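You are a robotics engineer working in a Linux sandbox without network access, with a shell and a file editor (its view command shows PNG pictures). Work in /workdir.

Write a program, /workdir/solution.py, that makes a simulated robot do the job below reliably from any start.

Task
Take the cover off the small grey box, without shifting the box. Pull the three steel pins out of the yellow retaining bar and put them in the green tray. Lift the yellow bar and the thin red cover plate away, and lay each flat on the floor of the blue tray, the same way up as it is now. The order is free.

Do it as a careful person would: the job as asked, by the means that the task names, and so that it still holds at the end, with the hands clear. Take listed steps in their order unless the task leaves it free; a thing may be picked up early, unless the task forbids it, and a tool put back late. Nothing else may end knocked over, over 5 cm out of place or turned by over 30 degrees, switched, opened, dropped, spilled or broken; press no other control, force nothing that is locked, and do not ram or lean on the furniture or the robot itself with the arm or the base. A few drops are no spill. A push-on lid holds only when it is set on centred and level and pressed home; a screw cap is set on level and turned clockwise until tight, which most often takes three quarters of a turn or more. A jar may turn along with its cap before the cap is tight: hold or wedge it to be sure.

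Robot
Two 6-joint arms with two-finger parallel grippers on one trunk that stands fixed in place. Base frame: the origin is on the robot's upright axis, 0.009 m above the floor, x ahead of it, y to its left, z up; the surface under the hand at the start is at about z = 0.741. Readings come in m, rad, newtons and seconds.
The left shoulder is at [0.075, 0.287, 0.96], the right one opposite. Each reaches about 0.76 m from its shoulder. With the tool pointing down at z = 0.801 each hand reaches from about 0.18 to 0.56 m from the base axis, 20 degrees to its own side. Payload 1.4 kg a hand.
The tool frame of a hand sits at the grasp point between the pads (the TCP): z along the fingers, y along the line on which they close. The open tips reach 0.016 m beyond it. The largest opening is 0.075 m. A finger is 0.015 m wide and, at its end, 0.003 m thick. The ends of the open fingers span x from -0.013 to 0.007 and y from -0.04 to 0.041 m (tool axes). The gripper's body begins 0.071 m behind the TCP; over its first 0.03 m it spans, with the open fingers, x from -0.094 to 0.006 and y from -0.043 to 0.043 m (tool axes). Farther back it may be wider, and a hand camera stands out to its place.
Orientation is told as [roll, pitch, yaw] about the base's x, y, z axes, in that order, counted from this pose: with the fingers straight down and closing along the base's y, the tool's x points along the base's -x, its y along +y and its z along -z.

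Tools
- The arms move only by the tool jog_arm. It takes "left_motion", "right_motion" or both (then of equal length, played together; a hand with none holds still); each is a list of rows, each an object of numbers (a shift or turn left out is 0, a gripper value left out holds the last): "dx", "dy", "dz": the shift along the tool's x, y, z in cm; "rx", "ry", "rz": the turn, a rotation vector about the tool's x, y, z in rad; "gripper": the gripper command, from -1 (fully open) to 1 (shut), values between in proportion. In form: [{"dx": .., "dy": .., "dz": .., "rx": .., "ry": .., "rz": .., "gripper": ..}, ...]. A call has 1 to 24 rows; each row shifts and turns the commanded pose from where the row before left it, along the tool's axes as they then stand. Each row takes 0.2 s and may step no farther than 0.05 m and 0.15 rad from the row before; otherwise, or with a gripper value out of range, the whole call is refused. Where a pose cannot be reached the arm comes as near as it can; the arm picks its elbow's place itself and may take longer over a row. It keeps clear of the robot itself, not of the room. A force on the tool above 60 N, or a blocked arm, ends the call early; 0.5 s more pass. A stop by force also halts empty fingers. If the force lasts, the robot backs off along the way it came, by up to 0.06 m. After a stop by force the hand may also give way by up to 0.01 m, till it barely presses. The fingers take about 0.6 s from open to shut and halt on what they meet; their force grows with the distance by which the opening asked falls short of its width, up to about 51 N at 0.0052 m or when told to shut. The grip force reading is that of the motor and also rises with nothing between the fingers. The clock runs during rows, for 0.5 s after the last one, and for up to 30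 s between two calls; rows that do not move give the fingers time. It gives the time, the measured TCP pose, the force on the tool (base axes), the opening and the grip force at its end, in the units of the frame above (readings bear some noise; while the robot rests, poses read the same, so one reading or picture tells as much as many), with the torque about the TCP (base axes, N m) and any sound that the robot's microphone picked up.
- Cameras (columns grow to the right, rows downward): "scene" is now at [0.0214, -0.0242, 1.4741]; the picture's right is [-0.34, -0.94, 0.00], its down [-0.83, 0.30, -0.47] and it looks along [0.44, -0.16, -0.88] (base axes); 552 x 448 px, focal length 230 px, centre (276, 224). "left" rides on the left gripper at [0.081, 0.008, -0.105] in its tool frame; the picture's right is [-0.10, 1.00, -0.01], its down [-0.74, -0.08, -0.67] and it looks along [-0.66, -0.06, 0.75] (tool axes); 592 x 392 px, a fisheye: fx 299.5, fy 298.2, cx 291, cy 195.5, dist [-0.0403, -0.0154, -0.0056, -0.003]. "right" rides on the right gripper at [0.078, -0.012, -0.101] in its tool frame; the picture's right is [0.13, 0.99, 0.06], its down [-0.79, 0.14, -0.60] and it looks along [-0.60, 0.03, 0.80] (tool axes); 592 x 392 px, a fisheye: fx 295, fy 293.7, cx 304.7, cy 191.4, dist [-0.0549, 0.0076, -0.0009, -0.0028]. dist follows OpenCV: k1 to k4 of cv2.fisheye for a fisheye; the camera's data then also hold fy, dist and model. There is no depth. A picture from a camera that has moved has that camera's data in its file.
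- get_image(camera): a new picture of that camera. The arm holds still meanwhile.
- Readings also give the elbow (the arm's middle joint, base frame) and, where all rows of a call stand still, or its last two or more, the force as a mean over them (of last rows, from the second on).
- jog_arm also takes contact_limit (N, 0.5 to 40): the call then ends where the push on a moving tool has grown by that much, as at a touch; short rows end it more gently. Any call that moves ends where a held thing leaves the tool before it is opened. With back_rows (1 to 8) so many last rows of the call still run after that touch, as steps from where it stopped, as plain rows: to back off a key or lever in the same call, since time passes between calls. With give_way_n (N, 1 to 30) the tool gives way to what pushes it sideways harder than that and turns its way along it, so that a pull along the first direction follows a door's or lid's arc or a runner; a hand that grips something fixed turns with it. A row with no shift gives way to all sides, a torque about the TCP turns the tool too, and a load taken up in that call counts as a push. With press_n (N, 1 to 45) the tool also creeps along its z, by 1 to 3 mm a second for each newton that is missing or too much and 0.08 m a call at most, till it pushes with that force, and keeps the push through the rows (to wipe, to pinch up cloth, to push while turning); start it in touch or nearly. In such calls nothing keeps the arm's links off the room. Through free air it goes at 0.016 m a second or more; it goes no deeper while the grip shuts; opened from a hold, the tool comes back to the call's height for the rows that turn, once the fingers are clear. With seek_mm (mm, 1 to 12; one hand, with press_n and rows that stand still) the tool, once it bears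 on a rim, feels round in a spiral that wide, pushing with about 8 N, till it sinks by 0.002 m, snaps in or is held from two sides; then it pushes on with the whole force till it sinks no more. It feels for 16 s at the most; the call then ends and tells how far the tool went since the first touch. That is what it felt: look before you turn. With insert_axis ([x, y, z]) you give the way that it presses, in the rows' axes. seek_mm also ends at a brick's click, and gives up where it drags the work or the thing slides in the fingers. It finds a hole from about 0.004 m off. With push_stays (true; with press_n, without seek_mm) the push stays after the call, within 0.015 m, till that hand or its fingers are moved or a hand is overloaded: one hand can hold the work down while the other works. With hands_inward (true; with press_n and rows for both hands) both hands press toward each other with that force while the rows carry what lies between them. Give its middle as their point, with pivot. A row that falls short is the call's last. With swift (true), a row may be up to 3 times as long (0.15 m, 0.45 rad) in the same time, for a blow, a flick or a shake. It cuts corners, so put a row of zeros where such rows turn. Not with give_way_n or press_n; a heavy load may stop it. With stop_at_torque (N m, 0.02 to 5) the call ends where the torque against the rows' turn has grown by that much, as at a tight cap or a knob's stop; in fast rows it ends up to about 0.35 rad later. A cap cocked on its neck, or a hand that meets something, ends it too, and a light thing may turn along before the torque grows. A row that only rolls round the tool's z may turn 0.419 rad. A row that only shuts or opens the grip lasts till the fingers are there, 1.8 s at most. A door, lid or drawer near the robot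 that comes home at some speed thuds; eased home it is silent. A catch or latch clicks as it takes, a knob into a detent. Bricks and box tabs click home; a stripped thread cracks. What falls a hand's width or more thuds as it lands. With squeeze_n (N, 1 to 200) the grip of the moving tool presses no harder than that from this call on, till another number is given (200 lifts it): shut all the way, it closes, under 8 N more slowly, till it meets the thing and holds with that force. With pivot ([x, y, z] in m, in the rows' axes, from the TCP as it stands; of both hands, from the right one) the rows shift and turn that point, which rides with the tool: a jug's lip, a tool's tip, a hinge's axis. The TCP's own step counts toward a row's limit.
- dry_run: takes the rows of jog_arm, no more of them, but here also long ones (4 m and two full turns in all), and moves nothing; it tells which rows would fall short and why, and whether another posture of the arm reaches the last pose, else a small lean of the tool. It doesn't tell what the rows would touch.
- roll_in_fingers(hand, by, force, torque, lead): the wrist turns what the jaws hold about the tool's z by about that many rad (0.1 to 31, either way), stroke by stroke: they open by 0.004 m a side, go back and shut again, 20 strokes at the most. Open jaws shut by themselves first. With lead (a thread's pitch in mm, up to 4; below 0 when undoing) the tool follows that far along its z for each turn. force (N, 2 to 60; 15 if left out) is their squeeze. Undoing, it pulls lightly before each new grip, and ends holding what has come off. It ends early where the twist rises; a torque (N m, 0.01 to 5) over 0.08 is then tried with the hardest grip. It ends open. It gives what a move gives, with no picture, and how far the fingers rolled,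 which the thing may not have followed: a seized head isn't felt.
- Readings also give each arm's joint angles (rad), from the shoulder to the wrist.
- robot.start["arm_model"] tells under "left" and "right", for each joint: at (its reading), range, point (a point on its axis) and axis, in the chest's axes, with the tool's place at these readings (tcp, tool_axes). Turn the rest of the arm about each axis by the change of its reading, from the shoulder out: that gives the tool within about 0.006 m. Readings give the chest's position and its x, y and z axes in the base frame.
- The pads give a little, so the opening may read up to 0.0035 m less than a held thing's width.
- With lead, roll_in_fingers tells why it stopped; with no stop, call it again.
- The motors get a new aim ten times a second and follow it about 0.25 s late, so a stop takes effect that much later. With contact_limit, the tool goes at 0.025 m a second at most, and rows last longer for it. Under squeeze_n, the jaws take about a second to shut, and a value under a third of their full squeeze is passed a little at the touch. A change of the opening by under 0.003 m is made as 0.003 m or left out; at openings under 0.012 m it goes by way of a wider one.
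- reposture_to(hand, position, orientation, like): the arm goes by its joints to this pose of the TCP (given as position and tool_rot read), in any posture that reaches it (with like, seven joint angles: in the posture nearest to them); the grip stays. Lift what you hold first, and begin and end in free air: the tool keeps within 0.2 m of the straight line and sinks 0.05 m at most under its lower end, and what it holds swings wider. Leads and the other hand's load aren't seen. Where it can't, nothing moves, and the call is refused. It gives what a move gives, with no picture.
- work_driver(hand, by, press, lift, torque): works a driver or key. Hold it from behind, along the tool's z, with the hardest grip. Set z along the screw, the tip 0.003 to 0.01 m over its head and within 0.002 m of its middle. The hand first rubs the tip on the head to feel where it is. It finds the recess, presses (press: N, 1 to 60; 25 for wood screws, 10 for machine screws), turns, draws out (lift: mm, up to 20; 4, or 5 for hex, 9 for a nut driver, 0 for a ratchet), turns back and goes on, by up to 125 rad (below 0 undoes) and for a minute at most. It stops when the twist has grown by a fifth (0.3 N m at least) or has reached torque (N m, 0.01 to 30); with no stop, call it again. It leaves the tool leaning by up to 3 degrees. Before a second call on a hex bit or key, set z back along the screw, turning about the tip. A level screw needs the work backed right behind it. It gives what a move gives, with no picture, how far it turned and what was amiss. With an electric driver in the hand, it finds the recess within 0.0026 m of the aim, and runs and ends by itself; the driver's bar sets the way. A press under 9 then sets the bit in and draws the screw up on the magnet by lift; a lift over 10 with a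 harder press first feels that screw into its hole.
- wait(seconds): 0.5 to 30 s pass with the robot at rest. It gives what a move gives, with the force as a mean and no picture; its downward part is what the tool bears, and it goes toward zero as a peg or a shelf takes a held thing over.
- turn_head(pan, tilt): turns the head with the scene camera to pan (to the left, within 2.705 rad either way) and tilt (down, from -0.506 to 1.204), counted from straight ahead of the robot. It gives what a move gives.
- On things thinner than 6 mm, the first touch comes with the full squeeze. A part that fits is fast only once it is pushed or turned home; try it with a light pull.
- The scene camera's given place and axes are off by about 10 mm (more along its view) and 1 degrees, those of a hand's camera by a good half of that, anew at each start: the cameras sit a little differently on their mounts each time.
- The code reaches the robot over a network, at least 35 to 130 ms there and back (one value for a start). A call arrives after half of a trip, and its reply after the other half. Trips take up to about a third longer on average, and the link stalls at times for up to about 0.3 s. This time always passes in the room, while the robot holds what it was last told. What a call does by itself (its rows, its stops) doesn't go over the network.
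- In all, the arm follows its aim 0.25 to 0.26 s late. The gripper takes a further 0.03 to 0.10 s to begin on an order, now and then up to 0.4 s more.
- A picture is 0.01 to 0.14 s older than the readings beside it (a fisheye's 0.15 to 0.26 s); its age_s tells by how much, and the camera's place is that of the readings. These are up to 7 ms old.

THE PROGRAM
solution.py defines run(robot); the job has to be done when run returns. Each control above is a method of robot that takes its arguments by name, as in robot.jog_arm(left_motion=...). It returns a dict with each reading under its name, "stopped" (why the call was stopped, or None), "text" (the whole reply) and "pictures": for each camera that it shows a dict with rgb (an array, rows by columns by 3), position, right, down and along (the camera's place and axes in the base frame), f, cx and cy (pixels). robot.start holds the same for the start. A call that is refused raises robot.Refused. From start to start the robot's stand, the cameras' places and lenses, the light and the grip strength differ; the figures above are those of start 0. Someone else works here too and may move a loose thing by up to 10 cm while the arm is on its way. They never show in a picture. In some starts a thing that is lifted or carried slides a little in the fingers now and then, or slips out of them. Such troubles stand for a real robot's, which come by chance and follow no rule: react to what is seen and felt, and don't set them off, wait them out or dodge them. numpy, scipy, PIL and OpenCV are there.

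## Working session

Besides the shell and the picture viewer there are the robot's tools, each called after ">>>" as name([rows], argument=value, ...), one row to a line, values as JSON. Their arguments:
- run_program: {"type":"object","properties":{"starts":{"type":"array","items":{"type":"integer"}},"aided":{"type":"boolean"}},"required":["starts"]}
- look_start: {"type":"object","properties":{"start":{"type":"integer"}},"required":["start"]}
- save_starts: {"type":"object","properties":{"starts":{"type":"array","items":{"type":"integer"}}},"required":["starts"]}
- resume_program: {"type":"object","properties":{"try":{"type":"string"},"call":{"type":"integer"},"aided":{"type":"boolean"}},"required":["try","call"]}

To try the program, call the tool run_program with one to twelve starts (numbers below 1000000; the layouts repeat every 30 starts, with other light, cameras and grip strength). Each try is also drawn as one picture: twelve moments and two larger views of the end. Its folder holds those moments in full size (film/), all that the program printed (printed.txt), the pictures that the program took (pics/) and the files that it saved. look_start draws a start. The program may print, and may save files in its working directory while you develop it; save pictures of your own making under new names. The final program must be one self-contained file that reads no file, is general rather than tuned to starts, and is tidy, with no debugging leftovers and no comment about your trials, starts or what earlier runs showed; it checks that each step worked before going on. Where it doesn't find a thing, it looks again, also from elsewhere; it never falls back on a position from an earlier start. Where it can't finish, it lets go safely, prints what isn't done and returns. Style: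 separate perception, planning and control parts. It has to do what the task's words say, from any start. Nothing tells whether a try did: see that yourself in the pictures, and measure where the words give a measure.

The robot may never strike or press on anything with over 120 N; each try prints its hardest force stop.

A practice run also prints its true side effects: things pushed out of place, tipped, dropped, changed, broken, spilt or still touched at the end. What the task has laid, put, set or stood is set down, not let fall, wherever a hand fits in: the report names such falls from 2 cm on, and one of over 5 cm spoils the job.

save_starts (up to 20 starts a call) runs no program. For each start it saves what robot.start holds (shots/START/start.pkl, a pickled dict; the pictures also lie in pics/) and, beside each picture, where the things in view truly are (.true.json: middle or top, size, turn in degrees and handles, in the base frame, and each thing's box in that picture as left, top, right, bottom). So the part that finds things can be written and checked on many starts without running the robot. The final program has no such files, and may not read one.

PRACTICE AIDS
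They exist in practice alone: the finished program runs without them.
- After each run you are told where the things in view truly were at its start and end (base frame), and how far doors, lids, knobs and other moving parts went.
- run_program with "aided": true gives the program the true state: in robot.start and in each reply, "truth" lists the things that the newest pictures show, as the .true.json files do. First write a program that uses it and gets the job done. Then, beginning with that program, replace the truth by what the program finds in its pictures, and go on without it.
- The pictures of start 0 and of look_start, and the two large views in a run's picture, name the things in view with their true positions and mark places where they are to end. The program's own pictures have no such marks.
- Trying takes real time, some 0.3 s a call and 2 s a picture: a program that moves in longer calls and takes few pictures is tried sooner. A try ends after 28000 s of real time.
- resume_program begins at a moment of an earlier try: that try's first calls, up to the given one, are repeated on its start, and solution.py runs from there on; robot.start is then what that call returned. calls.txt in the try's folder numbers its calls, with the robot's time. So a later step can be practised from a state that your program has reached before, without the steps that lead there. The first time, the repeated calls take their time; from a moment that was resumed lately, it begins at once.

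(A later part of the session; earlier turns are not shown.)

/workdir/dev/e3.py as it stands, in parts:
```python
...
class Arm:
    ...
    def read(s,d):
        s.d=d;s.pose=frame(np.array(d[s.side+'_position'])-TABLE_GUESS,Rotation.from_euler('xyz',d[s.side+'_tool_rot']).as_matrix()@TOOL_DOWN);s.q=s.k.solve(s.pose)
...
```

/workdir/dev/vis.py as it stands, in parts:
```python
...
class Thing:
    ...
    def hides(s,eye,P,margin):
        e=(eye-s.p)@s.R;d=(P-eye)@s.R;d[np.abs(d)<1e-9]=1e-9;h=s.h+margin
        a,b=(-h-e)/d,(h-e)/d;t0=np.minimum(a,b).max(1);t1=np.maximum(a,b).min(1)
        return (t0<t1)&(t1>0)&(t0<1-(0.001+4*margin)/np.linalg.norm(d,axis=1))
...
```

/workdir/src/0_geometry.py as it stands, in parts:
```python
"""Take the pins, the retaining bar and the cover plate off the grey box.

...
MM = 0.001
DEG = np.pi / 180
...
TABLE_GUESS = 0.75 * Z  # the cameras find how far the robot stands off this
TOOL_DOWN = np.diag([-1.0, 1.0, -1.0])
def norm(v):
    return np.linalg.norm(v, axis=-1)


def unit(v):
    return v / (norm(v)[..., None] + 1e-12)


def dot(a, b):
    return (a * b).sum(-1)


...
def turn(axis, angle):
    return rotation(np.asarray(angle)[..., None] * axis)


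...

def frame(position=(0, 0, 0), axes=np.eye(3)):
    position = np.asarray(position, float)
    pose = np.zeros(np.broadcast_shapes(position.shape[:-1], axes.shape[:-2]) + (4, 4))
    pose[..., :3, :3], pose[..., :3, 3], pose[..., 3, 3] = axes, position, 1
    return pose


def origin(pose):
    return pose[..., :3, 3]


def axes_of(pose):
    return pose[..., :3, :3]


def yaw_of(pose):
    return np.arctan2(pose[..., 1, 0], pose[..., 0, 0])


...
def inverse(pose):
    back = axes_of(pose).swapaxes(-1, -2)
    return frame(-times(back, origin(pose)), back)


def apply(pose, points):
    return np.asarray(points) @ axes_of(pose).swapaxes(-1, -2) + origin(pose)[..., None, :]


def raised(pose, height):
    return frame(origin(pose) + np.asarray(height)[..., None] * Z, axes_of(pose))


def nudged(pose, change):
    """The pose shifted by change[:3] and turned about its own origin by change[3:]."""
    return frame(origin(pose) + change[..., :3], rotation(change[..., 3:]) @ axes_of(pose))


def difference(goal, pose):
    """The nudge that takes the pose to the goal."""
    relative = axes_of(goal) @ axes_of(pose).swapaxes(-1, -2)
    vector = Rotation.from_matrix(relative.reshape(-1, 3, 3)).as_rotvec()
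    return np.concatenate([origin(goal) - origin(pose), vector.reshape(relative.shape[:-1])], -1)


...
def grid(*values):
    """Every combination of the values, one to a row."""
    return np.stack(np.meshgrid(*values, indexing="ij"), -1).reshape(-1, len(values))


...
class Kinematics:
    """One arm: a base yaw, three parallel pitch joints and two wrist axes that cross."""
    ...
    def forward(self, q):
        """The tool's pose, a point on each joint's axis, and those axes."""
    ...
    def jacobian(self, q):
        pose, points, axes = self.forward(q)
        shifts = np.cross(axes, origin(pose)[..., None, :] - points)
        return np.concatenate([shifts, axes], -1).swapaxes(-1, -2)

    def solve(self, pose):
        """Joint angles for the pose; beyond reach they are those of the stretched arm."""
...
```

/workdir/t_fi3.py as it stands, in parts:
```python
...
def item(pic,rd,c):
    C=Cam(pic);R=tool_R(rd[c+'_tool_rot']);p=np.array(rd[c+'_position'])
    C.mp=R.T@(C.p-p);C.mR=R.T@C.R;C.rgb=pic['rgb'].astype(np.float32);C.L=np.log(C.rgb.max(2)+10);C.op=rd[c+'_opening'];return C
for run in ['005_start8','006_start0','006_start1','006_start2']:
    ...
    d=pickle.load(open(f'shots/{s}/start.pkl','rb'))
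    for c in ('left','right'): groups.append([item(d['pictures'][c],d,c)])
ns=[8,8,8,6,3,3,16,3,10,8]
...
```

```bash
cd /workdir && cat > src/1_shapes.py <<'E'
# --------------------------------------------------------------------------
# Shapes
# --------------------------------------------------------------------------

Outline = namedtuple("Outline", "points normals tangents edges")


def joined(pieces):
    """One outline from straight or curved pieces of (points, normals, tangents)."""
    columns = zip(*((*np.broadcast_arrays(*piece), np.full(len(piece[0]), i)) for i, piece in enumerate(pieces)))
    return Outline(*map(np.concatenate, columns))


def spread(half, step):
    count = int(np.clip(2 * half / step, 1, 60))
    return ((np.arange(count) + 0.5) / count * 2 - 1)[:, None] * half


class Block:
    """A box with rounded edges, its long side along x."""

    def __init__(self, size, bevel):
        self.half, self.bevel = np.array(size) * MM / 2, bevel * MM
        self.boxes = [(np.zeros(3), self.half)]

    def outline(self, eye, step):
        core, pieces = self.half - self.bevel, []
        for along, a, b in ((X, Y, Z), (Y, Z, X), (Z, X, Y)):
            for first, second in ((a, b), (a, -b), (-a, b), (-a, -b)):
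                middle = (first + second) * core
                normal = unit(np.cross(along, eye - middle))
                normal *= np.sign(normal @ (first + second))
                if normal @ first >= 0 and normal @ second >= 0:
                    pieces.append((middle + self.bevel * normal + spread(core @ along, step) * along, normal, along))
        return joined(pieces)

    def skin(self):
        """Points all over the surface."""
        points = grid(*(np.linspace(-h, h, int(h / (4 * MM)) + 2) for h in self.half))
        return points[np.isclose(np.abs(points), self.half).any(1)]


class Tray(Block):
    WALL, FLOOR, LABEL = 5 * MM, 4 * MM, 42 * MM

    def __init__(self, size):
        super().__init__(size, 1)
        self.inside = self.half[:2] - self.WALL
        self.boxes = []
        for side, thickness in ((X, self.WALL), (-X, self.WALL), (Y, self.WALL), (-Y, self.WALL), (-Z, self.FLOOR)):
            self.boxes.append((side * (self.half - thickness / 2), np.where(side, thickness / 2, self.half)))

    def outline(self, eye, step):
        """The outline without the middles of the lower edges, which a label may cover."""
        whole = super().outline(eye, step)
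        low = whole.points[:, 2] < self.bevel - self.half[2]
        keep = ~low | (np.abs(dot(whole.points, whole.tangents)) > self.LABEL)
        return Outline(*(column[keep] for column in whole))


class Rod(Block):
    """A chamfered cylinder along z."""

    def outline(self, eye, step):
        radius, length = self.half[0], self.half[2] - self.bevel
        facing, width = np.arctan2(eye[1], eye[0]), np.arccos(min(1, radius / norm(eye[:2])))
        pieces = []
        for sign in (-1, 1):
            normal = turn(Z, facing + sign * width) @ X
            pieces.append((radius * normal + spread(length, step) * Z, normal, Z))
            in_view = sign * eye[2] > length
            span = np.pi - width if in_view else width
            out = turn(Z, facing + np.pi * in_view + spread(span, step / radius)[:, 0]) @ X
            points, tangents = radius * out + sign * length * Z, np.cross(Z, out)
            normals = unit(np.cross(tangents, eye - points))
            pieces.append((points, normals * np.sign(dot(normals, out + sign * Z))[:, None], tangents))
        return joined(pieces)


class Jaws:
    """Both fingers at some opening, in the tool frame."""

    WIDEST = 75 * MM
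    # One finger's rim as the hand camera sees it, with y counted from the pad.
    RIM = MM * np.array([
        [-38.7, 1.76, -25.25], [-27.39, 1.01, -12.53], [-15.98, 0.25, 0.27], [-3.35, 0.35, 14.86],
        [7.11, 0.3, 14.62], [8.59, 1.73, 13.54], [8.12, 2.95, 13.32], [8.27, 7.36, -11.94],
        [8.54, 7.8, -14.35], [8.59, 15.18, -32.06], [8.64, 20.61, -45.08]])
    ROOT = MM * np.array([[9, 25, -55], [9, 26, -75], [-30, 26, -100], [-70, 3, -100], [-70, 3, -60]])
    TIP_CORNERS = RIM[3:5] * [1, 0, 1]

    def __init__(self, opening):
        finger = np.vstack([self.RIM, self.ROOT]) + opening / 2 * Y
        self.fingers = [finger, finger * [1, -1, 1]]

    def outline(self, eye, step):
        pieces = []
        for finger, sign in zip(self.fingers, (1, -1)):
            for a, b in zip(finger, finger[1:len(self.RIM)]):
                normal = sign * unit(np.cross(eye - a, b - a))
                points = (a + b) / 2 + spread(norm(b - a) / 2, min(step, norm(b - a) / 3.5)) * unit(b - a)
                pieces.append((points, normal, unit(b - a)))
        return joined(pieces)


BOX = Block((100, 45, 60), 3)
PLATE = Block((60, 40, 4), 0.5)
BAR = Block((137, 25, 16), 1)
PIN = Rod((10, 10, 36), 0.5)
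GREEN_TRAY = Tray((150, 100, 25))
BLUE_TRAY = Tray((160, 150, 14))
PIN_SEATS = frame(MM * np.array([[-56, 0, 14], [56, 0, 14], [0, 0, 14]]))


E
cat > src/2_perception.py <<'E'
# --------------------------------------------------------------------------
# Perception
# --------------------------------------------------------------------------

LEAST_CONTRAST = {"blue": 0.15, "green": 0.08, "yellow": 0.15, "red": 0.25, "dark": 0.25, "grey": 0.08}


def upright(shift, yaw):
    """Spread of a pose that rests on a known level surface."""
    return np.array([shift, shift, 0.1 * MM, 0.1 * DEG, 0.1 * DEG, yaw])


def anyhow(shift, angle):
    return np.repeat([shift, angle], 3)


def wrench(points, normals, pivot, axes=np.eye(3)):
    """How far each point moves along its normal for a nudge about the pivot, given in these axes."""
    return np.hstack([normals @ axes, np.cross(points - pivot, normals) @ axes])


class Belief:
    """Mean and covariance of everything that is estimated."""

    def __init__(self):
        self.mean, self.cov = np.zeros(0), np.zeros((0, 0))

    def add(self, sigma):
        slot = slice(len(self.mean), len(self.mean) + len(sigma))
        self.mean, self.cov = np.pad(self.mean, (0, len(sigma))), np.pad(self.cov, (0, len(sigma)))
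        self.loosen(slot, sigma)
        return slot

    def loosen(self, slot, sigma):
        self.cov[slot, slot] += np.diag(np.square(sigma))

    def forget(self, slot, sigma, keep=0.0):
        self.mean[slot] *= keep
        self.cov[slot] *= keep
        self.cov[:, slot] *= keep
        self.loosen(slot, sigma * np.sqrt(1 - keep ** 2))

    def sharpened(self, information):
        """The covariance after measurements that carry this information."""
        cov = np.linalg.solve(np.eye(len(self.mean)) + self.cov @ information, self.cov)
        return (cov + cov.T) / 2


class Hand:
    """Where a hand and its camera truly are, given what the motors read."""

    PLAY = anyhow(1.3 * MM, 0.25 * DEG)

    def __init__(self, belief, start, side):
        self.belief, self.side = belief, side
        self.kinematics = Kinematics(start, side)
        self.reading = self.last_seen = self.kinematics.tool
        self.opening = start[side + "_opening"]
        self.given_mount = inverse(self.reading) @ given_pose(start["pictures"][side])
        self.mount_slot = belief.add(anyhow(6 * MM, 0.35 * DEG))
        joints, tool, base = np.full(6, 2 * DEG), anyhow(2 * MM, 1 * DEG), anyhow(12 * MM, 1 * DEG)
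        self.slot = belief.add(np.concatenate([joints, tool, base, self.PLAY]))
        # These errors turn the tool by degrees, yet leave the fingertips near their reading.
        at_tips = self.error_model(self.reading)[:3] / (MM * np.array([[7], [7], [12]]))
        information = np.zeros_like(belief.cov)
        information[self.slot, self.slot] = at_tips.T @ at_tips
        belief.cov = belief.sharpened(information)

    def error_model(self, reading):
        """The tool's nudge for each unit of joint, tool, base and play error."""
        model = np.zeros(reading.shape[:-2] + (6, 24))
        model[..., :6] = self.kinematics.jacobian(self.kinematics.solve(reading))
        model[..., :3, 6:9] = model[..., 3:, 9:12] = axes_of(reading)
        model[..., 12:18] = model[..., 18:] = np.eye(6)
        model[..., :3, 15:18] = np.cross((origin(reading) - self.kinematics.shoulder)[..., None, :], np.eye(3))
        return model

    def error(self, reading):
        return self.error_model(reading) @ self.belief.mean[self.slot]

    def reading_for(self, pose):
        return nudged(pose, -self.error(nudged(pose, -self.error(pose))))

    def joints_for(self, pose):
        return self.kinematics.solve(self.reading_for(pose))

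    def forget_play(self):
        """The gears' play is the less known the farther the hand has moved since its last picture."""
        moved = norm(difference(self.reading, self.last_seen) * anyhow(1, 0.15))
        self.belief.forget(slice(self.slot.stop - 6, self.slot.stop), self.PLAY, 0.9 * np.exp(-moved / 0.1))
        self.last_seen = self.reading

    @property
    def pose(self):
        return nudged(self.reading, self.error(self.reading))

    @property
    def mount(self):
        return nudged(self.given_mount, self.belief.mean[self.mount_slot])


class Thing:
    """A rigid thing whose pose is kept relative to its holder: a hand, another thing or none."""

    def __init__(self, belief, name, shape, colour):
        self.belief, self.name, self.shape, self.colour = belief, name, shape, colour
        self.slot = belief.add(anyhow(MM, DEG))
        self.holder, self.guess = None, None

    def put(self, pose, sigma, holder=None):
        self.holder, self.guess = holder, inverse(holder.pose) @ pose if holder else pose
        self.belief.forget(self.slot, sigma)

    def lose(self):
        self.holder, self.guess = None, None

    @property
    def known(self):
        return self.guess is not None and getattr(self.holder, "known", True)

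    @property
    def relative(self):
        return nudged(self.guess, self.belief.mean[self.slot])

    @property
    def pose(self):
        return self.holder.pose @ self.relative if self.holder else self.relative


def given_pose(picture):
    axes = np.transpose([picture["right"], picture["down"], picture["along"]])
    return frame(picture["position"] - TABLE_GUESS, Rotation.from_matrix(axes).as_matrix())


def sample(image, pixels, outside=None):
    pixels = pixels.astype(np.float32)
    border = cv2.BORDER_REPLICATE if outside is None else cv2.BORDER_CONSTANT
    return cv2.remap(image, pixels[..., 0], pixels[..., 1], cv2.INTER_LINEAR, None, border, outside or 0)


class View:
    """A picture with its lens, its colour maps and the mask of what the robot hides."""

    def __init__(self, picture, hand):
        self.hand, self.given = hand, given_pose(picture)
        self.focal = np.array([picture["f"], picture.get("fy", picture["f"])])
        self.centre = np.array([picture["cx"], picture["cy"]]) - 0.5
        self.fisheye = picture["dist"] if picture.get("model") == "fisheye" else None
        self.rgb = np.asarray(picture["rgb"], np.float32)
        self.hidden = np.zeros(self.rgb.shape[:2], np.float32)
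        level = np.log(cv2.GaussianBlur(self.rgb, (0, 0), 0.7) + 15)
        r, g, b = level.transpose(2, 0, 1)
        self.maps = {
            "blue": b - r - 0.25 * g,
            "green": 0.85 * g - (r + b) / 2 - 0.5 * np.maximum(np.abs(r - b) - 0.25, 0),
            "yellow": np.minimum(r, g) - b - np.maximum(np.abs(r - g - 0.08) - 0.1, 0),
            "red": r - np.maximum(g, b),
            "dark": -level.max(2),
            "grey": level}

    def project(self, points):
        """Pixels of points that are given in the camera's frame."""
        flat, depth = points[..., :2], points[..., 2:]
        if self.fisheye is None:
            return flat / np.maximum(depth, 0.02) * self.focal + self.centre
        angle = np.arctan2(norm(flat)[..., None], depth)
        bent = angle * np.polyval([*self.fisheye[::-1], 1], np.minimum(angle, 1.25) ** 2)
        return unit(flat) * bent * self.focal + self.centre

    def hide_own_hand(self):
        def pixels(points):
            return self.project(apply(inverse(self.hand.mount), points)).round().astype(np.int32)

        body = pixels(grid([0], np.linspace(-55, 55, 9), [-56]) * MM)
        body = np.vstack([body, body[[-1, 0]] + np.int32([0, len(self.hidden)])])
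        for polygon in [body] + [pixels(finger) for finger in Jaws(self.hand.opening).fingers]:
            cv2.fillPoly(self.hidden, [polygon], 1)
        rows, columns = np.indices(self.hidden.shape)
        self.hidden[norm((np.dstack([columns, rows]) - self.centre) / self.focal) > 0.97] = 1
        self.hidden = cv2.dilate(self.hidden, np.ones((7, 7)))

    def hide_balls(self, centres, radii):
        for centre, radius, pixel in zip(centres, radii, self.project(centres)):
            if centre[2] > radius:
                distance = centre[2] if self.fisheye is None else norm(centre)
                cv2.circle(self.hidden, tuple(map(int, pixel)), int(self.focal[0] * radius / distance) + 4, 1, -1)

    def across(self, image, pixels, normals, offsets, outside=None):
        """The image along each normal, averaged a little along the edge."""
        spots = pixels[:, None] + offsets[..., None] * normals[:, None]
        sideways = (normals[:, ::-1] * [1, -1])[:, None]
        return sum(sample(image, spots + shift * sideways, outside) for shift in (-1, 0, 1)) / 3

    def find_edges(self, colour, pixels, normals, reach):
        """How far out along each normal the colour ends, and how much to trust that (0 to 1)."""
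        offsets = np.arange(-np.ceil(reach.max()) - 2, np.ceil(reach.max()) + 2.1, 0.5)
        profile = self.across(self.maps[colour], pixels, normals, offsets)
        drop, offsets = (profile[:, :-8] - profile[:, 8:]) / LEAST_CONTRAST[colour], offsets[4:-4]
        if colour == "grey":
            drop = np.abs(drop).max(2)
        drop[self.across(self.hidden, pixels, normals, offsets, 1) > 0] = 0
        nearness = np.exp(-0.5 * (offsets / reach[:, None]) ** 2) * (np.abs(offsets) <= reach[:, None])
        best = (np.minimum(drop, 4 + 0.1 * drop) * nearness).argmax(1)
        contrast, found = drop[np.arange(len(best)), best], offsets[best]
        for _ in range(3):
            colours = self.across(self.rgb, pixels, normals, found[:, None] + np.linspace(-3, 3, 13)) + 5
            inner, outer = colours[:, :3].mean(1), colours[:, -3:].mean(1)
            change = inner - outer
            if colour not in ("dark", "grey"):  # go by hue alone, which shadows leave in place
                change = change - unit(inner + outer) * dot(change, unit(inner + outer))[:, None]
            share = dot(colours[:, 3:-3].mean(1) - outer, change) / (dot(inner - outer, change) + 1e-6)
            found = found + np.clip((share - 0.5) * 3.5, -0.6, 0.6)
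        glare = np.maximum(inner, outer).max(1) > 250
        return found, (contrast > 1) * np.minimum(contrast / 2.5, 1) ** 2 * np.where(glare, 0.2, 1)


Match = namedtuple("Match", "rows offsets trust edges pixels")
Support = namedtuple("Support", "share count")


def robust_normal_equations(match, residuals, width, weight):
    """Information and pull of a match; each edge may be off as a whole, and outliers fade."""
    w = weight * match.trust / (1 + (residuals / width) ** 2) ** 2 / width ** 2
    members = (match.edges == np.unique(match.edges)[:, None]) * w
    edge_trust = (members @ match.trust + 1e-9) / (members.sum(1) + 1e-9)
    shared = members @ match.rows
    damped = shared.T / (members.sum(1) + weight * edge_trust / (0.3 * width) ** 2)
    weighted = match.rows.T * w
    return weighted @ match.rows - damped @ shared, weighted @ match.offsets - damped @ (members @ match.offsets)


def blocked(eye, points, half):
    """Whether a centred box of this half size stands between the eye and each point."""
    rays = np.where(points == eye, 1e-9, points - eye)
    low, high = (-half - eye) / rays, (half - eye) / rays
    enter, leave = np.minimum(low, high).max(1), np.maximum(low, high).min(1)
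    return (enter < leave) & (leave > 0) & (enter < 1 - 3 * MM / norm(rays))


class World:
    """All that is known of the parts, the hands and the cameras."""

    def __init__(self, start):
        self.belief = belief = Belief()
        self.hands = {side: Hand(belief, start, side) for side in ("left", "right")}
        self.head_slot = belief.add(anyhow(14 * MM, 1.2 * DEG))
        self.green = Thing(belief, "green tray", GREEN_TRAY, "green")
        self.blue = Thing(belief, "blue tray", BLUE_TRAY, "blue")
        self.box = Thing(belief, "grey box", BOX, "grey")
        self.plate = Thing(belief, "red plate", PLATE, "red")
        self.bar = Thing(belief, "yellow bar", BAR, "yellow")
        self.pins = [Thing(belief, f"pin {i + 1}", PIN, "grey") for i in range(len(PIN_SEATS))]

    @property
    def things(self):
        return [t for t in (self.green, self.blue, self.box, self.plate, self.bar, *self.pins) if t.known]

    def eye(self, view):
        if view.hand:
            return view.hand.pose @ view.hand.mount
        return nudged(view.given, self.belief.mean[self.head_slot])

    def view_of(self, camera, picture):
        """Prepare a picture; wide open fingers in it also show how the camera sits on its hand."""
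        hand = self.hands.get(camera)
        view = View(picture, hand)
        if hand:
            hand.reading = view.given @ inverse(hand.given_mount)
            hand.forget_play()
            if hand.opening > Jaws.WIDEST - MM:
                self.fit(view, [hand])
            view.hide_own_hand()
        for other in self.hands.values():
            if other is not hand:
                centres, radii = arm_balls(other)
                view.hide_balls(apply(inverse(self.eye(view)), centres), radii)
        return view

    def match(self, view, target, poses, limit):
        """Compare a thing's outline, or that of the hand's own fingers, with the picture."""
        hand, eye, pose = view.hand, poses[view], poses[target]
        shape, colour = (Jaws(Jaws.WIDEST), "dark") if target is hand else (target.shape, target.colour)
        seen_from = origin(inverse(pose) @ eye)
        outline = shape.outline(seen_from, (2 if shape is PIN else 3) * norm(seen_from) / view.focal[0])
        points, outward = apply(pose, outline.points), outline.normals @ axes_of(pose).T
        pixels, ahead, beside = (view.project(apply(inverse(eye) @ pose, outline.points + 1e-5 * direction))
                                 for direction in (0, outline.tangents, outline.normals))
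        normals = unit(ahead - pixels)[:, ::-1] * [1, -1]
        scale = dot(beside - pixels, normals) / 1e-5
        normals *= np.sign(scale)[:, None]

        visible = sample(view.hidden, pixels[:, None] + normals[:, None] * [[-3], [3]], 1).max(1) == 0
        for other in self.things:
            if other is not target and target is not hand:
                into = inverse(poses[other])
                for middle, half in other.shape.boxes:
                    margin = [2 * MM, 2 * MM, 0] if other.shape is PIN else 0.3 * MM
                    visible &= ~blocked(origin(into @ eye) - middle, apply(into, points) - middle, half + margin)
        if not visible.any():
            return None
        points, outward, pixels, normals = points[visible], outward[visible], pixels[visible], normals[visible]

        rows = np.zeros((len(points), len(self.belief.mean)))
        link = target
        while isinstance(link, Thing):
            rows[:, link.slot] = wrench(points, outward, origin(poses[link]), axes_of(poses[link.holder]))
            link = link.holder
        rows[:, hand.mount_slot if hand else self.head_slot] = -wrench(points, outward, origin(eye), axes_of(poses[hand]))
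        for mover, sign in ((link, 1), (hand, -1)):
            if mover and link is not hand:
                rows[:, mover.slot] = sign * wrench(points, outward, origin(poses[mover])) @ mover.error_model(mover.reading)
        rows *= np.abs(scale[visible, None])
        reach = np.clip(3 * np.sqrt(dot(rows @ self.belief.cov, rows)), 3, limit)
        return Match(rows, *view.find_edges(colour, pixels, normals, reach), outline.edges[visible], pixels)

    def fit(self, view, targets, limits=(40, 20, 10, 5, 3, 3)):
        """Update the belief from the targets' outlines; tells how well the picture supports each."""
        belief, prior = self.belief, self.belief.mean.copy()
        for limit in limits:
            poses = {body: body.pose for body in [*self.things, *self.hands.values()]}
            poses.update({view: self.eye(view), None: np.eye(4)})
            matches = {t: m for t in targets if (m := self.match(view, t, poses, limit))}
            step = np.zeros_like(prior)
            for width in np.geomspace(limit / 1.5, max(0.7, limit / 8), 4):
                information, pull = np.zeros_like(belief.cov), np.zeros_like(prior)
                for target, m in matches.items():
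                    weight = 0.15 if getattr(target, "colour", "") == "grey" else 1
                    more, extra = robust_normal_equations(m, m.offsets - m.rows @ step, width, weight)
                    information += more
                    pull += extra
                cov = belief.sharpened(information)
                step = prior - belief.mean + cov @ (pull + information @ (belief.mean - prior))
            belief.mean += step
        belief.cov = cov
        return {t: Support(np.mean((m.trust > 0) & (np.abs(m.offsets - m.rows @ step) < 1.5)), len(m.trust))
                for t, m in matches.items()}

    def track(self, view):
        """Follow all things in the picture; returns those that should show in it but do not."""
        missing = []
        for thing in self.things:
            self.belief.loosen(thing.slot, upright(0.15 * MM, 0.1 * DEG) * [1, 1, 0, 0, 0, 1])
        while True:
            before = self.belief.mean.copy(), self.belief.cov.copy()
            self.support = self.fit(view, [t for t in self.things if t not in missing])
            doubtful = [t for t, s in self.support.items() if s.count >= 20 and s.share < 0.4]
            if not doubtful:
                return missing
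            missing.append(min(doubtful, key=lambda t: self.support[t].share))
            self.belief.mean, self.belief.cov = before

    def patches(self, view, colour, half, height, count=3):
        """Level poses at this height where the picture shows a patch of the colour and half size."""
        cell, cells = 2.5 * MM, 480
        middle = np.array([0.5, 0, height])
        lattice = (np.dstack([*np.indices((cells, cells)), np.full((cells, cells), cells / 2)]) - cells / 2) * cell
        pixels = view.project(apply(inverse(self.eye(view)), lattice + middle))
        seen = 1 - sample(view.hidden, pixels, 1)
        value = sample(view.maps[colour], pixels)
        layers = np.dstack([seen, seen * value, seen * value ** 2])
        long, wide = (2 * half[:2] / cell).round().astype(int)
        found = []
        for yaw in np.arange(0, 180, 5) * DEG:
            turned = sample(layers, (lattice @ turn(Z, yaw).T)[..., 1::-1] / cell + cells / 2, 0)

            def averages(rows, columns):
                sums = cv2.blur(turned, (columns | 1, rows | 1))
                return sums[..., 0], *(sums[..., k] / (sums[..., 0] + 1e-4) for k in (1, 2))

            share, inner, square = averages(long - 2, wide - 2)
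            drops = []
            for axis, size, strip in ((0, long, averages(3, wide)), (1, wide, averages(long, 3))):
                for shift in (size // 2 + 5, -(size // 2 + 5)):
                    drops.append(np.where(np.roll(strip[0], shift, axis) > 0.2, inner - np.roll(strip[1], shift, axis), 0))
            score = np.mean(drops, 0) + np.min(drops, 0) - np.sqrt(np.maximum(square - inner ** 2, 0))
            score = np.where(share > 0.5, score, -1)
            peaks = np.argwhere((score == cv2.dilate(score, np.ones((15, 15)))) & (score > LEAST_CONTRAST[colour] / 2))
            found += [(score[i, j], frame(turn(Z, yaw) @ lattice[i, j] + middle, turn(Z, yaw))) for i, j in peaks]
        best = []
        for _, pose in sorted(found, key=lambda entry: -entry[0]):
            if len(best) < count and all(norm(origin(pose) - origin(other)) > 0.03 for other in best):
                best.append(pose)
        return best

    def adopt(self, view, thing, poses, sigma, least=0.55):
        """Give the thing the pose, among these, whose refined outline the picture supports best."""
        before, best = (self.belief.mean, self.belief.cov), None
        for rank, pose in enumerate(poses):
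            self.belief.mean, self.belief.cov = before[0].copy(), before[1].copy()
            thing.put(pose, sigma)
            support = self.fit(view, [thing], (12, 6, 3, 3)).get(thing, Support(0, 0))
            merit = support.share - 0.05 * rank
            if support.count >= 12 and support.share >= least and (best is None or merit > best[0]):
                best = merit, thing.pose
        self.belief.mean, self.belief.cov = before
        if best:
            thing.put(best[1], sigma)
        else:
            thing.lose()
        return best is not None

    def find_level(self, view, thing, foot):
        """Search the whole picture for a coloured thing that stands level at this height."""
        poses = self.patches(view, thing.colour, thing.shape.half, foot + thing.shape.half[2])
        return self.adopt(view, thing, poses, upright(25 * MM, 6 * DEG))

    def find_stack(self, view):
        """Find the bar, and expect the plate and the box under it and the pins in it."""
        if not self.find_level(view, self.bar, 2 * (BOX.half[2] + PLATE.half[2])):
            return False
        below = -BAR.half[2]
        for thing in (self.plate, self.box):
            thing.put(raised(self.bar.pose, below - thing.shape.half[2]), upright(3 * MM, 2 * DEG))
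            below -= 2 * thing.shape.half[2]
            shared = np.eye(len(self.belief.mean))
            shared[thing.slot, self.bar.slot] = np.eye(6)
            self.belief.cov = shared @ self.belief.cov @ shared.T
        for pin, seat in zip(self.pins, PIN_SEATS):
            pin.put(self.bar.pose @ seat, upright(MM, DEG), self.bar)
        return True


def hand_balls(hand, opening):
    """Centres (tool frame) and radii of balls that stand for the fingers, the gripper and its camera."""
    fingers = []
    for z in np.r_[14.8, 12:-20:-4, -22:-72:-8]:
        thickness = np.interp(z, [-55, -13, 14.8], [25, 7.5, 2.5])
        back, front = -3.4 - 0.88 * (14.8 - z), min(8.7, 7.1 + 0.3 * (14.8 - z))
        sides = opening / 2 / MM + np.array([0, thickness])
        fingers.append(grid(np.linspace(back, front, 3), [*sides, *-sides], [z], [0]))
    body = grid([-75, -45, -15], [-45, -15, 15, 45], [-90], [22])
    camera = (origin(hand.mount) - 10 * MM * axes_of(hand.mount)[:, 2]) / MM
    bracket = np.linspace([*camera, 12], [-20, 0, -140, 12], 5)
    balls = np.vstack([*fingers, body, bracket, [[*camera, 22], [-44, 0, -135, 38], [-44, 0, -175, 42]]]) * MM
    return balls[:, :3], balls[:, 3]


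def arm_balls(hand):
    """Balls round the whole arm as it now stands."""
    joints = hand.kinematics.forward(hand.kinematics.solve(hand.reading))[1]
    links = np.linspace(joints[1:-1], joints[2:], 9).reshape(-1, 3)
    centres, radii = hand_balls(hand, hand.opening)
    return np.vstack([links, apply(hand.pose, centres)]), np.r_[np.full(len(links), 0.045), radii + 6 * MM]


E
cat > dev/draw.py <<'E'
import cv2,numpy as np
def overlay(g,W,view,sc=1.5):
    im=view.rgb[...,::-1].copy();im[view.hidden>0]*=.7
    im=cv2.resize(im.astype(np.uint8),None,fx=sc,fy=sc,interpolation=2)
    poses={b:b.pose for b in [*W.things,*W.hands.values()]};poses.update({view:W.eye(view),None:np.eye(4)})
    for t in W.things:
        m=W.match(view,t,poses,3)
        if m:
            for q,d,tr in zip(m.pixels,m.offsets,m.trust):
                x,y=((q+.5)*sc).astype(int);im[y:y+1+(sc>1.2),x:x+1+(sc>1.2)]=(255,0,255) if tr>0 and abs(d)<1.5 else (0,255,255)
    return im
def tile(ims,cols,out):
    h=max(i.shape[0] for i in ims);w=max(i.shape[1] for i in ims)
    ims=[np.pad(i,((0,h-i.shape[0]),(0,w-i.shape[1]),(0,0))) for i in ims]
    while len(ims)%cols: ims.append(0*ims[0])
    cv2.imwrite(out,np.vstack([np.hstack(ims[i:i+cols]) for i in range(0,len(ims),cols)]))
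E
cat > t_p1.py <<'E'
import sys,pickle,time; sys.path.insert(0,'dev')
from draw import *
for f in ['0_geometry','1_shapes','2_perception']: exec(compile(open(f'src/{f}.py').read(),f'src/{f}.py','exec'))
np.set_printoptions(precision=1,suppress=True,linewidth=200);ims=[]
for run in ['005_start8','006_start0','006_start1','006_start2']:
    st,LOG,MOV=pickle.load(open(f'runs/{run}/log.pkl','rb'));W=World(st);t0=time.time()
    for c in('left','right'):
        W.view_of(c,st['pictures'][c]);h=W.hands[c];h.reading=frame([.25,.38 if c=='left' else -.38,.23],TOOL_DOWN)
    v=W.view_of('scene',LOG[0]['pic'])
    print(run,W.find_level(v,W.green,0),W.find_level(v,W.blue,0),W.find_stack(v),time.time()-t0)
    print([t.name for t in W.track(v)],{t.name:(round(float(s.share),2),s.count) for t,s in W.support.items()});ims.append(overlay(0,W,v,3)[400:900,550:1150]);sup={}
    for l in LOG[1:31]:
        h=W.hands[l['cam']];h.opening=l['read'][l['cam']+'_opening'];t0=time.time();v=W.view_of(l['cam'],l['pic']);p=h.pose;m=W.track(v)
        if l['tag'] in (0,29) or [t for t in m if t.colour!='grey']: print(l['tag'],[t.name for t in m],difference(h.pose,p)*1000,axes_of(h.given_mount).T@W.belief.mean[h.mount_slot][:3]*1000,round(time.time()-t0,2))
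        for t,s in W.support.items(): sup.setdefault(t.name,[]).append(s.share)
        for t in m: sup.setdefault(t.name,[]).append(0)
    print({k:np.percentile(v,[10,50]).round(2).tolist() for k,v in sup.items()})
    for t in W.things: print('  ',t.name,origin(inverse(W.bar.pose)@t.pose)*1000,round(yaw_of(t.pose)/DEG,1),end='')
    print()
tile(ims,2,'v/a.png')
E
OMP_NUM_THREADS=1 python3 t_p1.py
```

```text
005_start8 True True True 1.382157802581787
[] {'green tray': (1.0, 39), 'blue tray': (1.0, 45), 'grey box': (0.9, 20), 'red plate': (1.0, 9), 'yellow bar': (0.83, 29), 'pin 1': (0.6, 10), 'pin 2': (0.7, 10), 'pin 3': (0.8, 10)}
0 [] [  0.3   1.5   7.9 -19.9 -67.9 -19.3] [ 2.8 -0.8 11.4] 0.18
3 ['red plate'] [-1.3  1.1  1.2  2.  -0.9  1. ] [ 2.8 -0.7 11.6] 0.29
7 ['red plate'] [-0.1  0.7  0.7 -0.5  0.5 -0.4] [ 2.9 -0.6 11.5] 0.26
15 ['red plate'] [-0.1  0.7 -0.1 -0.  -0.7 -1.3] [ 3.  -0.6 11.6] 0.25
19 ['red plate'] [-0.5  0.3  0.2  0.6  1.1 -0.3] [ 3.1 -0.5 11.5] 0.28
27 ['red plate'] [-1.1  0.1  0.5 -0.3  0.9 -0.6] [ 3.1 -0.5 11.5] 0.3
29 [] [-0.3  0.3 -0.1 -0.8 -1.2 -0.9] [ 3.1 -0.5 11.5] 0.19
{'green tray': [0.93, 0.99], 'blue tray': [0.96, 0.99], 'grey box': [0.89, 0.96], 'red plate': [0.0, 0.88], 'yellow bar': [0.63, 0.8], 'pin 1': [0.69, 0.81], 'pin 2': [0.61, 0.7], 'pin 3': [0.58, 0.77]}
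   green tray [  0.3 130.8 -59.4] 39.4   blue tray [  -0.4 -160.8  -65.1] 39.6   grey box [  0.1   0.  -42. ] 39.6   red plate [ 0.7 -0.1 -9.9] 39.4   yellow bar [0. 0. 0.] 39.7   pin 1 [-55.8   0.2  14. ] 39.7   pin 2 [56.5 -0.3 14. ] 39.7   pin 3 [ 0.5 -0.1 14. ] 39.7
006_start0 True True True 1.3610897064208984
[] {'green tray': (1.0, 34), 'blue tray': (1.0, 38), 'grey box': (1.0, 16), 'red plate': (1.0, 8), 'yellow bar': (0.84, 25), 'pin 1': (0.6, 10), 'pin 2': (0.62, 8), 'pin 3': (0.3, 10)}
0 [] [  5.2  -3.4   6.8 -19.5  17.2 -16.1] [ 3.   1.6 -4.5] 0.16
29 [] [ 0.   0.1  0.  -1.3 -0.1 -0.5] [ 3.5  1.7 -4.5] 0.18
{'green tray': [1.0, 1.0], 'blue tray': [0.99, 1.0], 'grey box': [0.7, 0.9], 'red plate': [1.0, 1.0], 'yellow bar': [0.97, 0.99], 'pin 1': [0.75, 0.86], 'pin 2': [0.76, 0.9], 'pin 3': [0.75, 0.86]}
   green tray [  0.1 130.6 -59.4] 50.9   blue tray [   0.4 -160.5  -64.8] 50.9   grey box [  0.4   0.  -42. ] 50.9   red plate [ 0.7  0.2 -9.8] 50.8   yellow bar [0. 0. 0.] 50.9   pin 1 [-56.2   0.1  14. ] 50.9   pin 2 [56.5 -0.  14. ] 50.9   pin 3 [ 0. -0. 14.] 50.9
006_start1 True True True 1.405961513519287
[] {'green tray': (1.0, 42), 'blue tray': (0.97, 40), 'grey box': (1.0, 18), 'red plate': (1.0, 9), 'yellow bar': (0.79, 24), 'pin 1': (1.0, 8), 'pin 2': (0.5, 8), 'pin 3': (0.88, 8)}
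0 [] [ 1.7  6.3  6.1 -3.4 22.2 43.2] [-4.1  5.5  3.2] 0.16
29 [] [ 0.3 -1.5 -0.3 -1.   0.3 -2.8] [-4.4  5.5  2.9] 0.14
0 [] [ 2.3  7.5  5.7 25.1  6.5 13.8] [ 4.6  6.3 14.9] 0.2
{'green tray': [1.0, 1.0], 'blue tray': [0.98, 1.0], 'grey box': [0.96, 1.0], 'red plate': [0.96, 1.0], 'yellow bar': [0.97, 1.0], 'pin 1': [0.78, 0.9], 'pin 3': [0.67, 0.88], 'pin 2': [0.81, 0.89]}
   green tray [ -0.3 130.4 -59.5] 87.0   blue tray [   0.9 -161.1  -64.7] 87.0   grey box [  0.2  -0.4 -42. ] 86.9   red plate [ 0.2 -0.4 -9.8] 86.9   yellow bar [0. 0. 0.] 86.7   pin 1 [-56.3   0.   14. ] 86.7   pin 2 [56.3  0.1 14. ] 86.7   pin 3 [ 0.1 -0.1 14. ] 86.7
006_start2 True True True 1.3511412143707275
[] {'green tray': (1.0, 33), 'blue tray': (1.0, 35), 'grey box': (1.0, 17), 'red plate': (1.0, 8), 'yellow bar': (1.0, 24), 'pin 1': (0.75, 8), 'pin 2': (0.75, 8), 'pin 3': (0.88, 8)}
0 [] [ -2.2  -0.1  -7.8 -54.8  26.2   4.7] [ 0.9 -1.8 -9.2] 0.17
8 ['red plate'] [-0.9  0.7 -0.4 -0.5  4.3  6.7] [ 0.8 -1.8 -9.4] 0.31
16 ['red plate'] [-0.8  0.1 -0.3 -0.9  1.4  3.3] [ 0.8 -1.8 -9.6] 0.31
27 ['red plate'] [-0.  -0.9  0.8 -1.7  0.4 -3. ] [ 0.8 -1.8 -9.7] 0.26
29 [] [ 1.6 -1.8  0.1 -0.6 -1.4 -5. ] [ 0.8 -1.8 -9.6] 0.14
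{'green tray': [0.97, 1.0], 'blue tray': [0.9, 0.98], 'grey box': [0.91, 0.99], 'red plate': [0.39, 1.0], 'yellow bar': [0.92, 0.99], 'pin 1': [0.78, 0.85], 'pin 2': [0.63, 0.81], 'pin 3': [0.67, 0.82]}
   green tray [ -0.4 130.6 -59.5] 48.9   blue tray [   0.1 -161.5  -65. ] 48.9   grey box [  0.3  -0.3 -42. ] 48.9   red plate [ 0.7 -0.5 -9.8] 48.9   yellow bar [0. 0. 0.] 48.9   pin 1 [-56.2  -0.1  14. ] 48.9   pin 2 [56.3 -0.2 14. ] 48.9   pin 3 [ 0.  -0.1 14. ] 48.9
```

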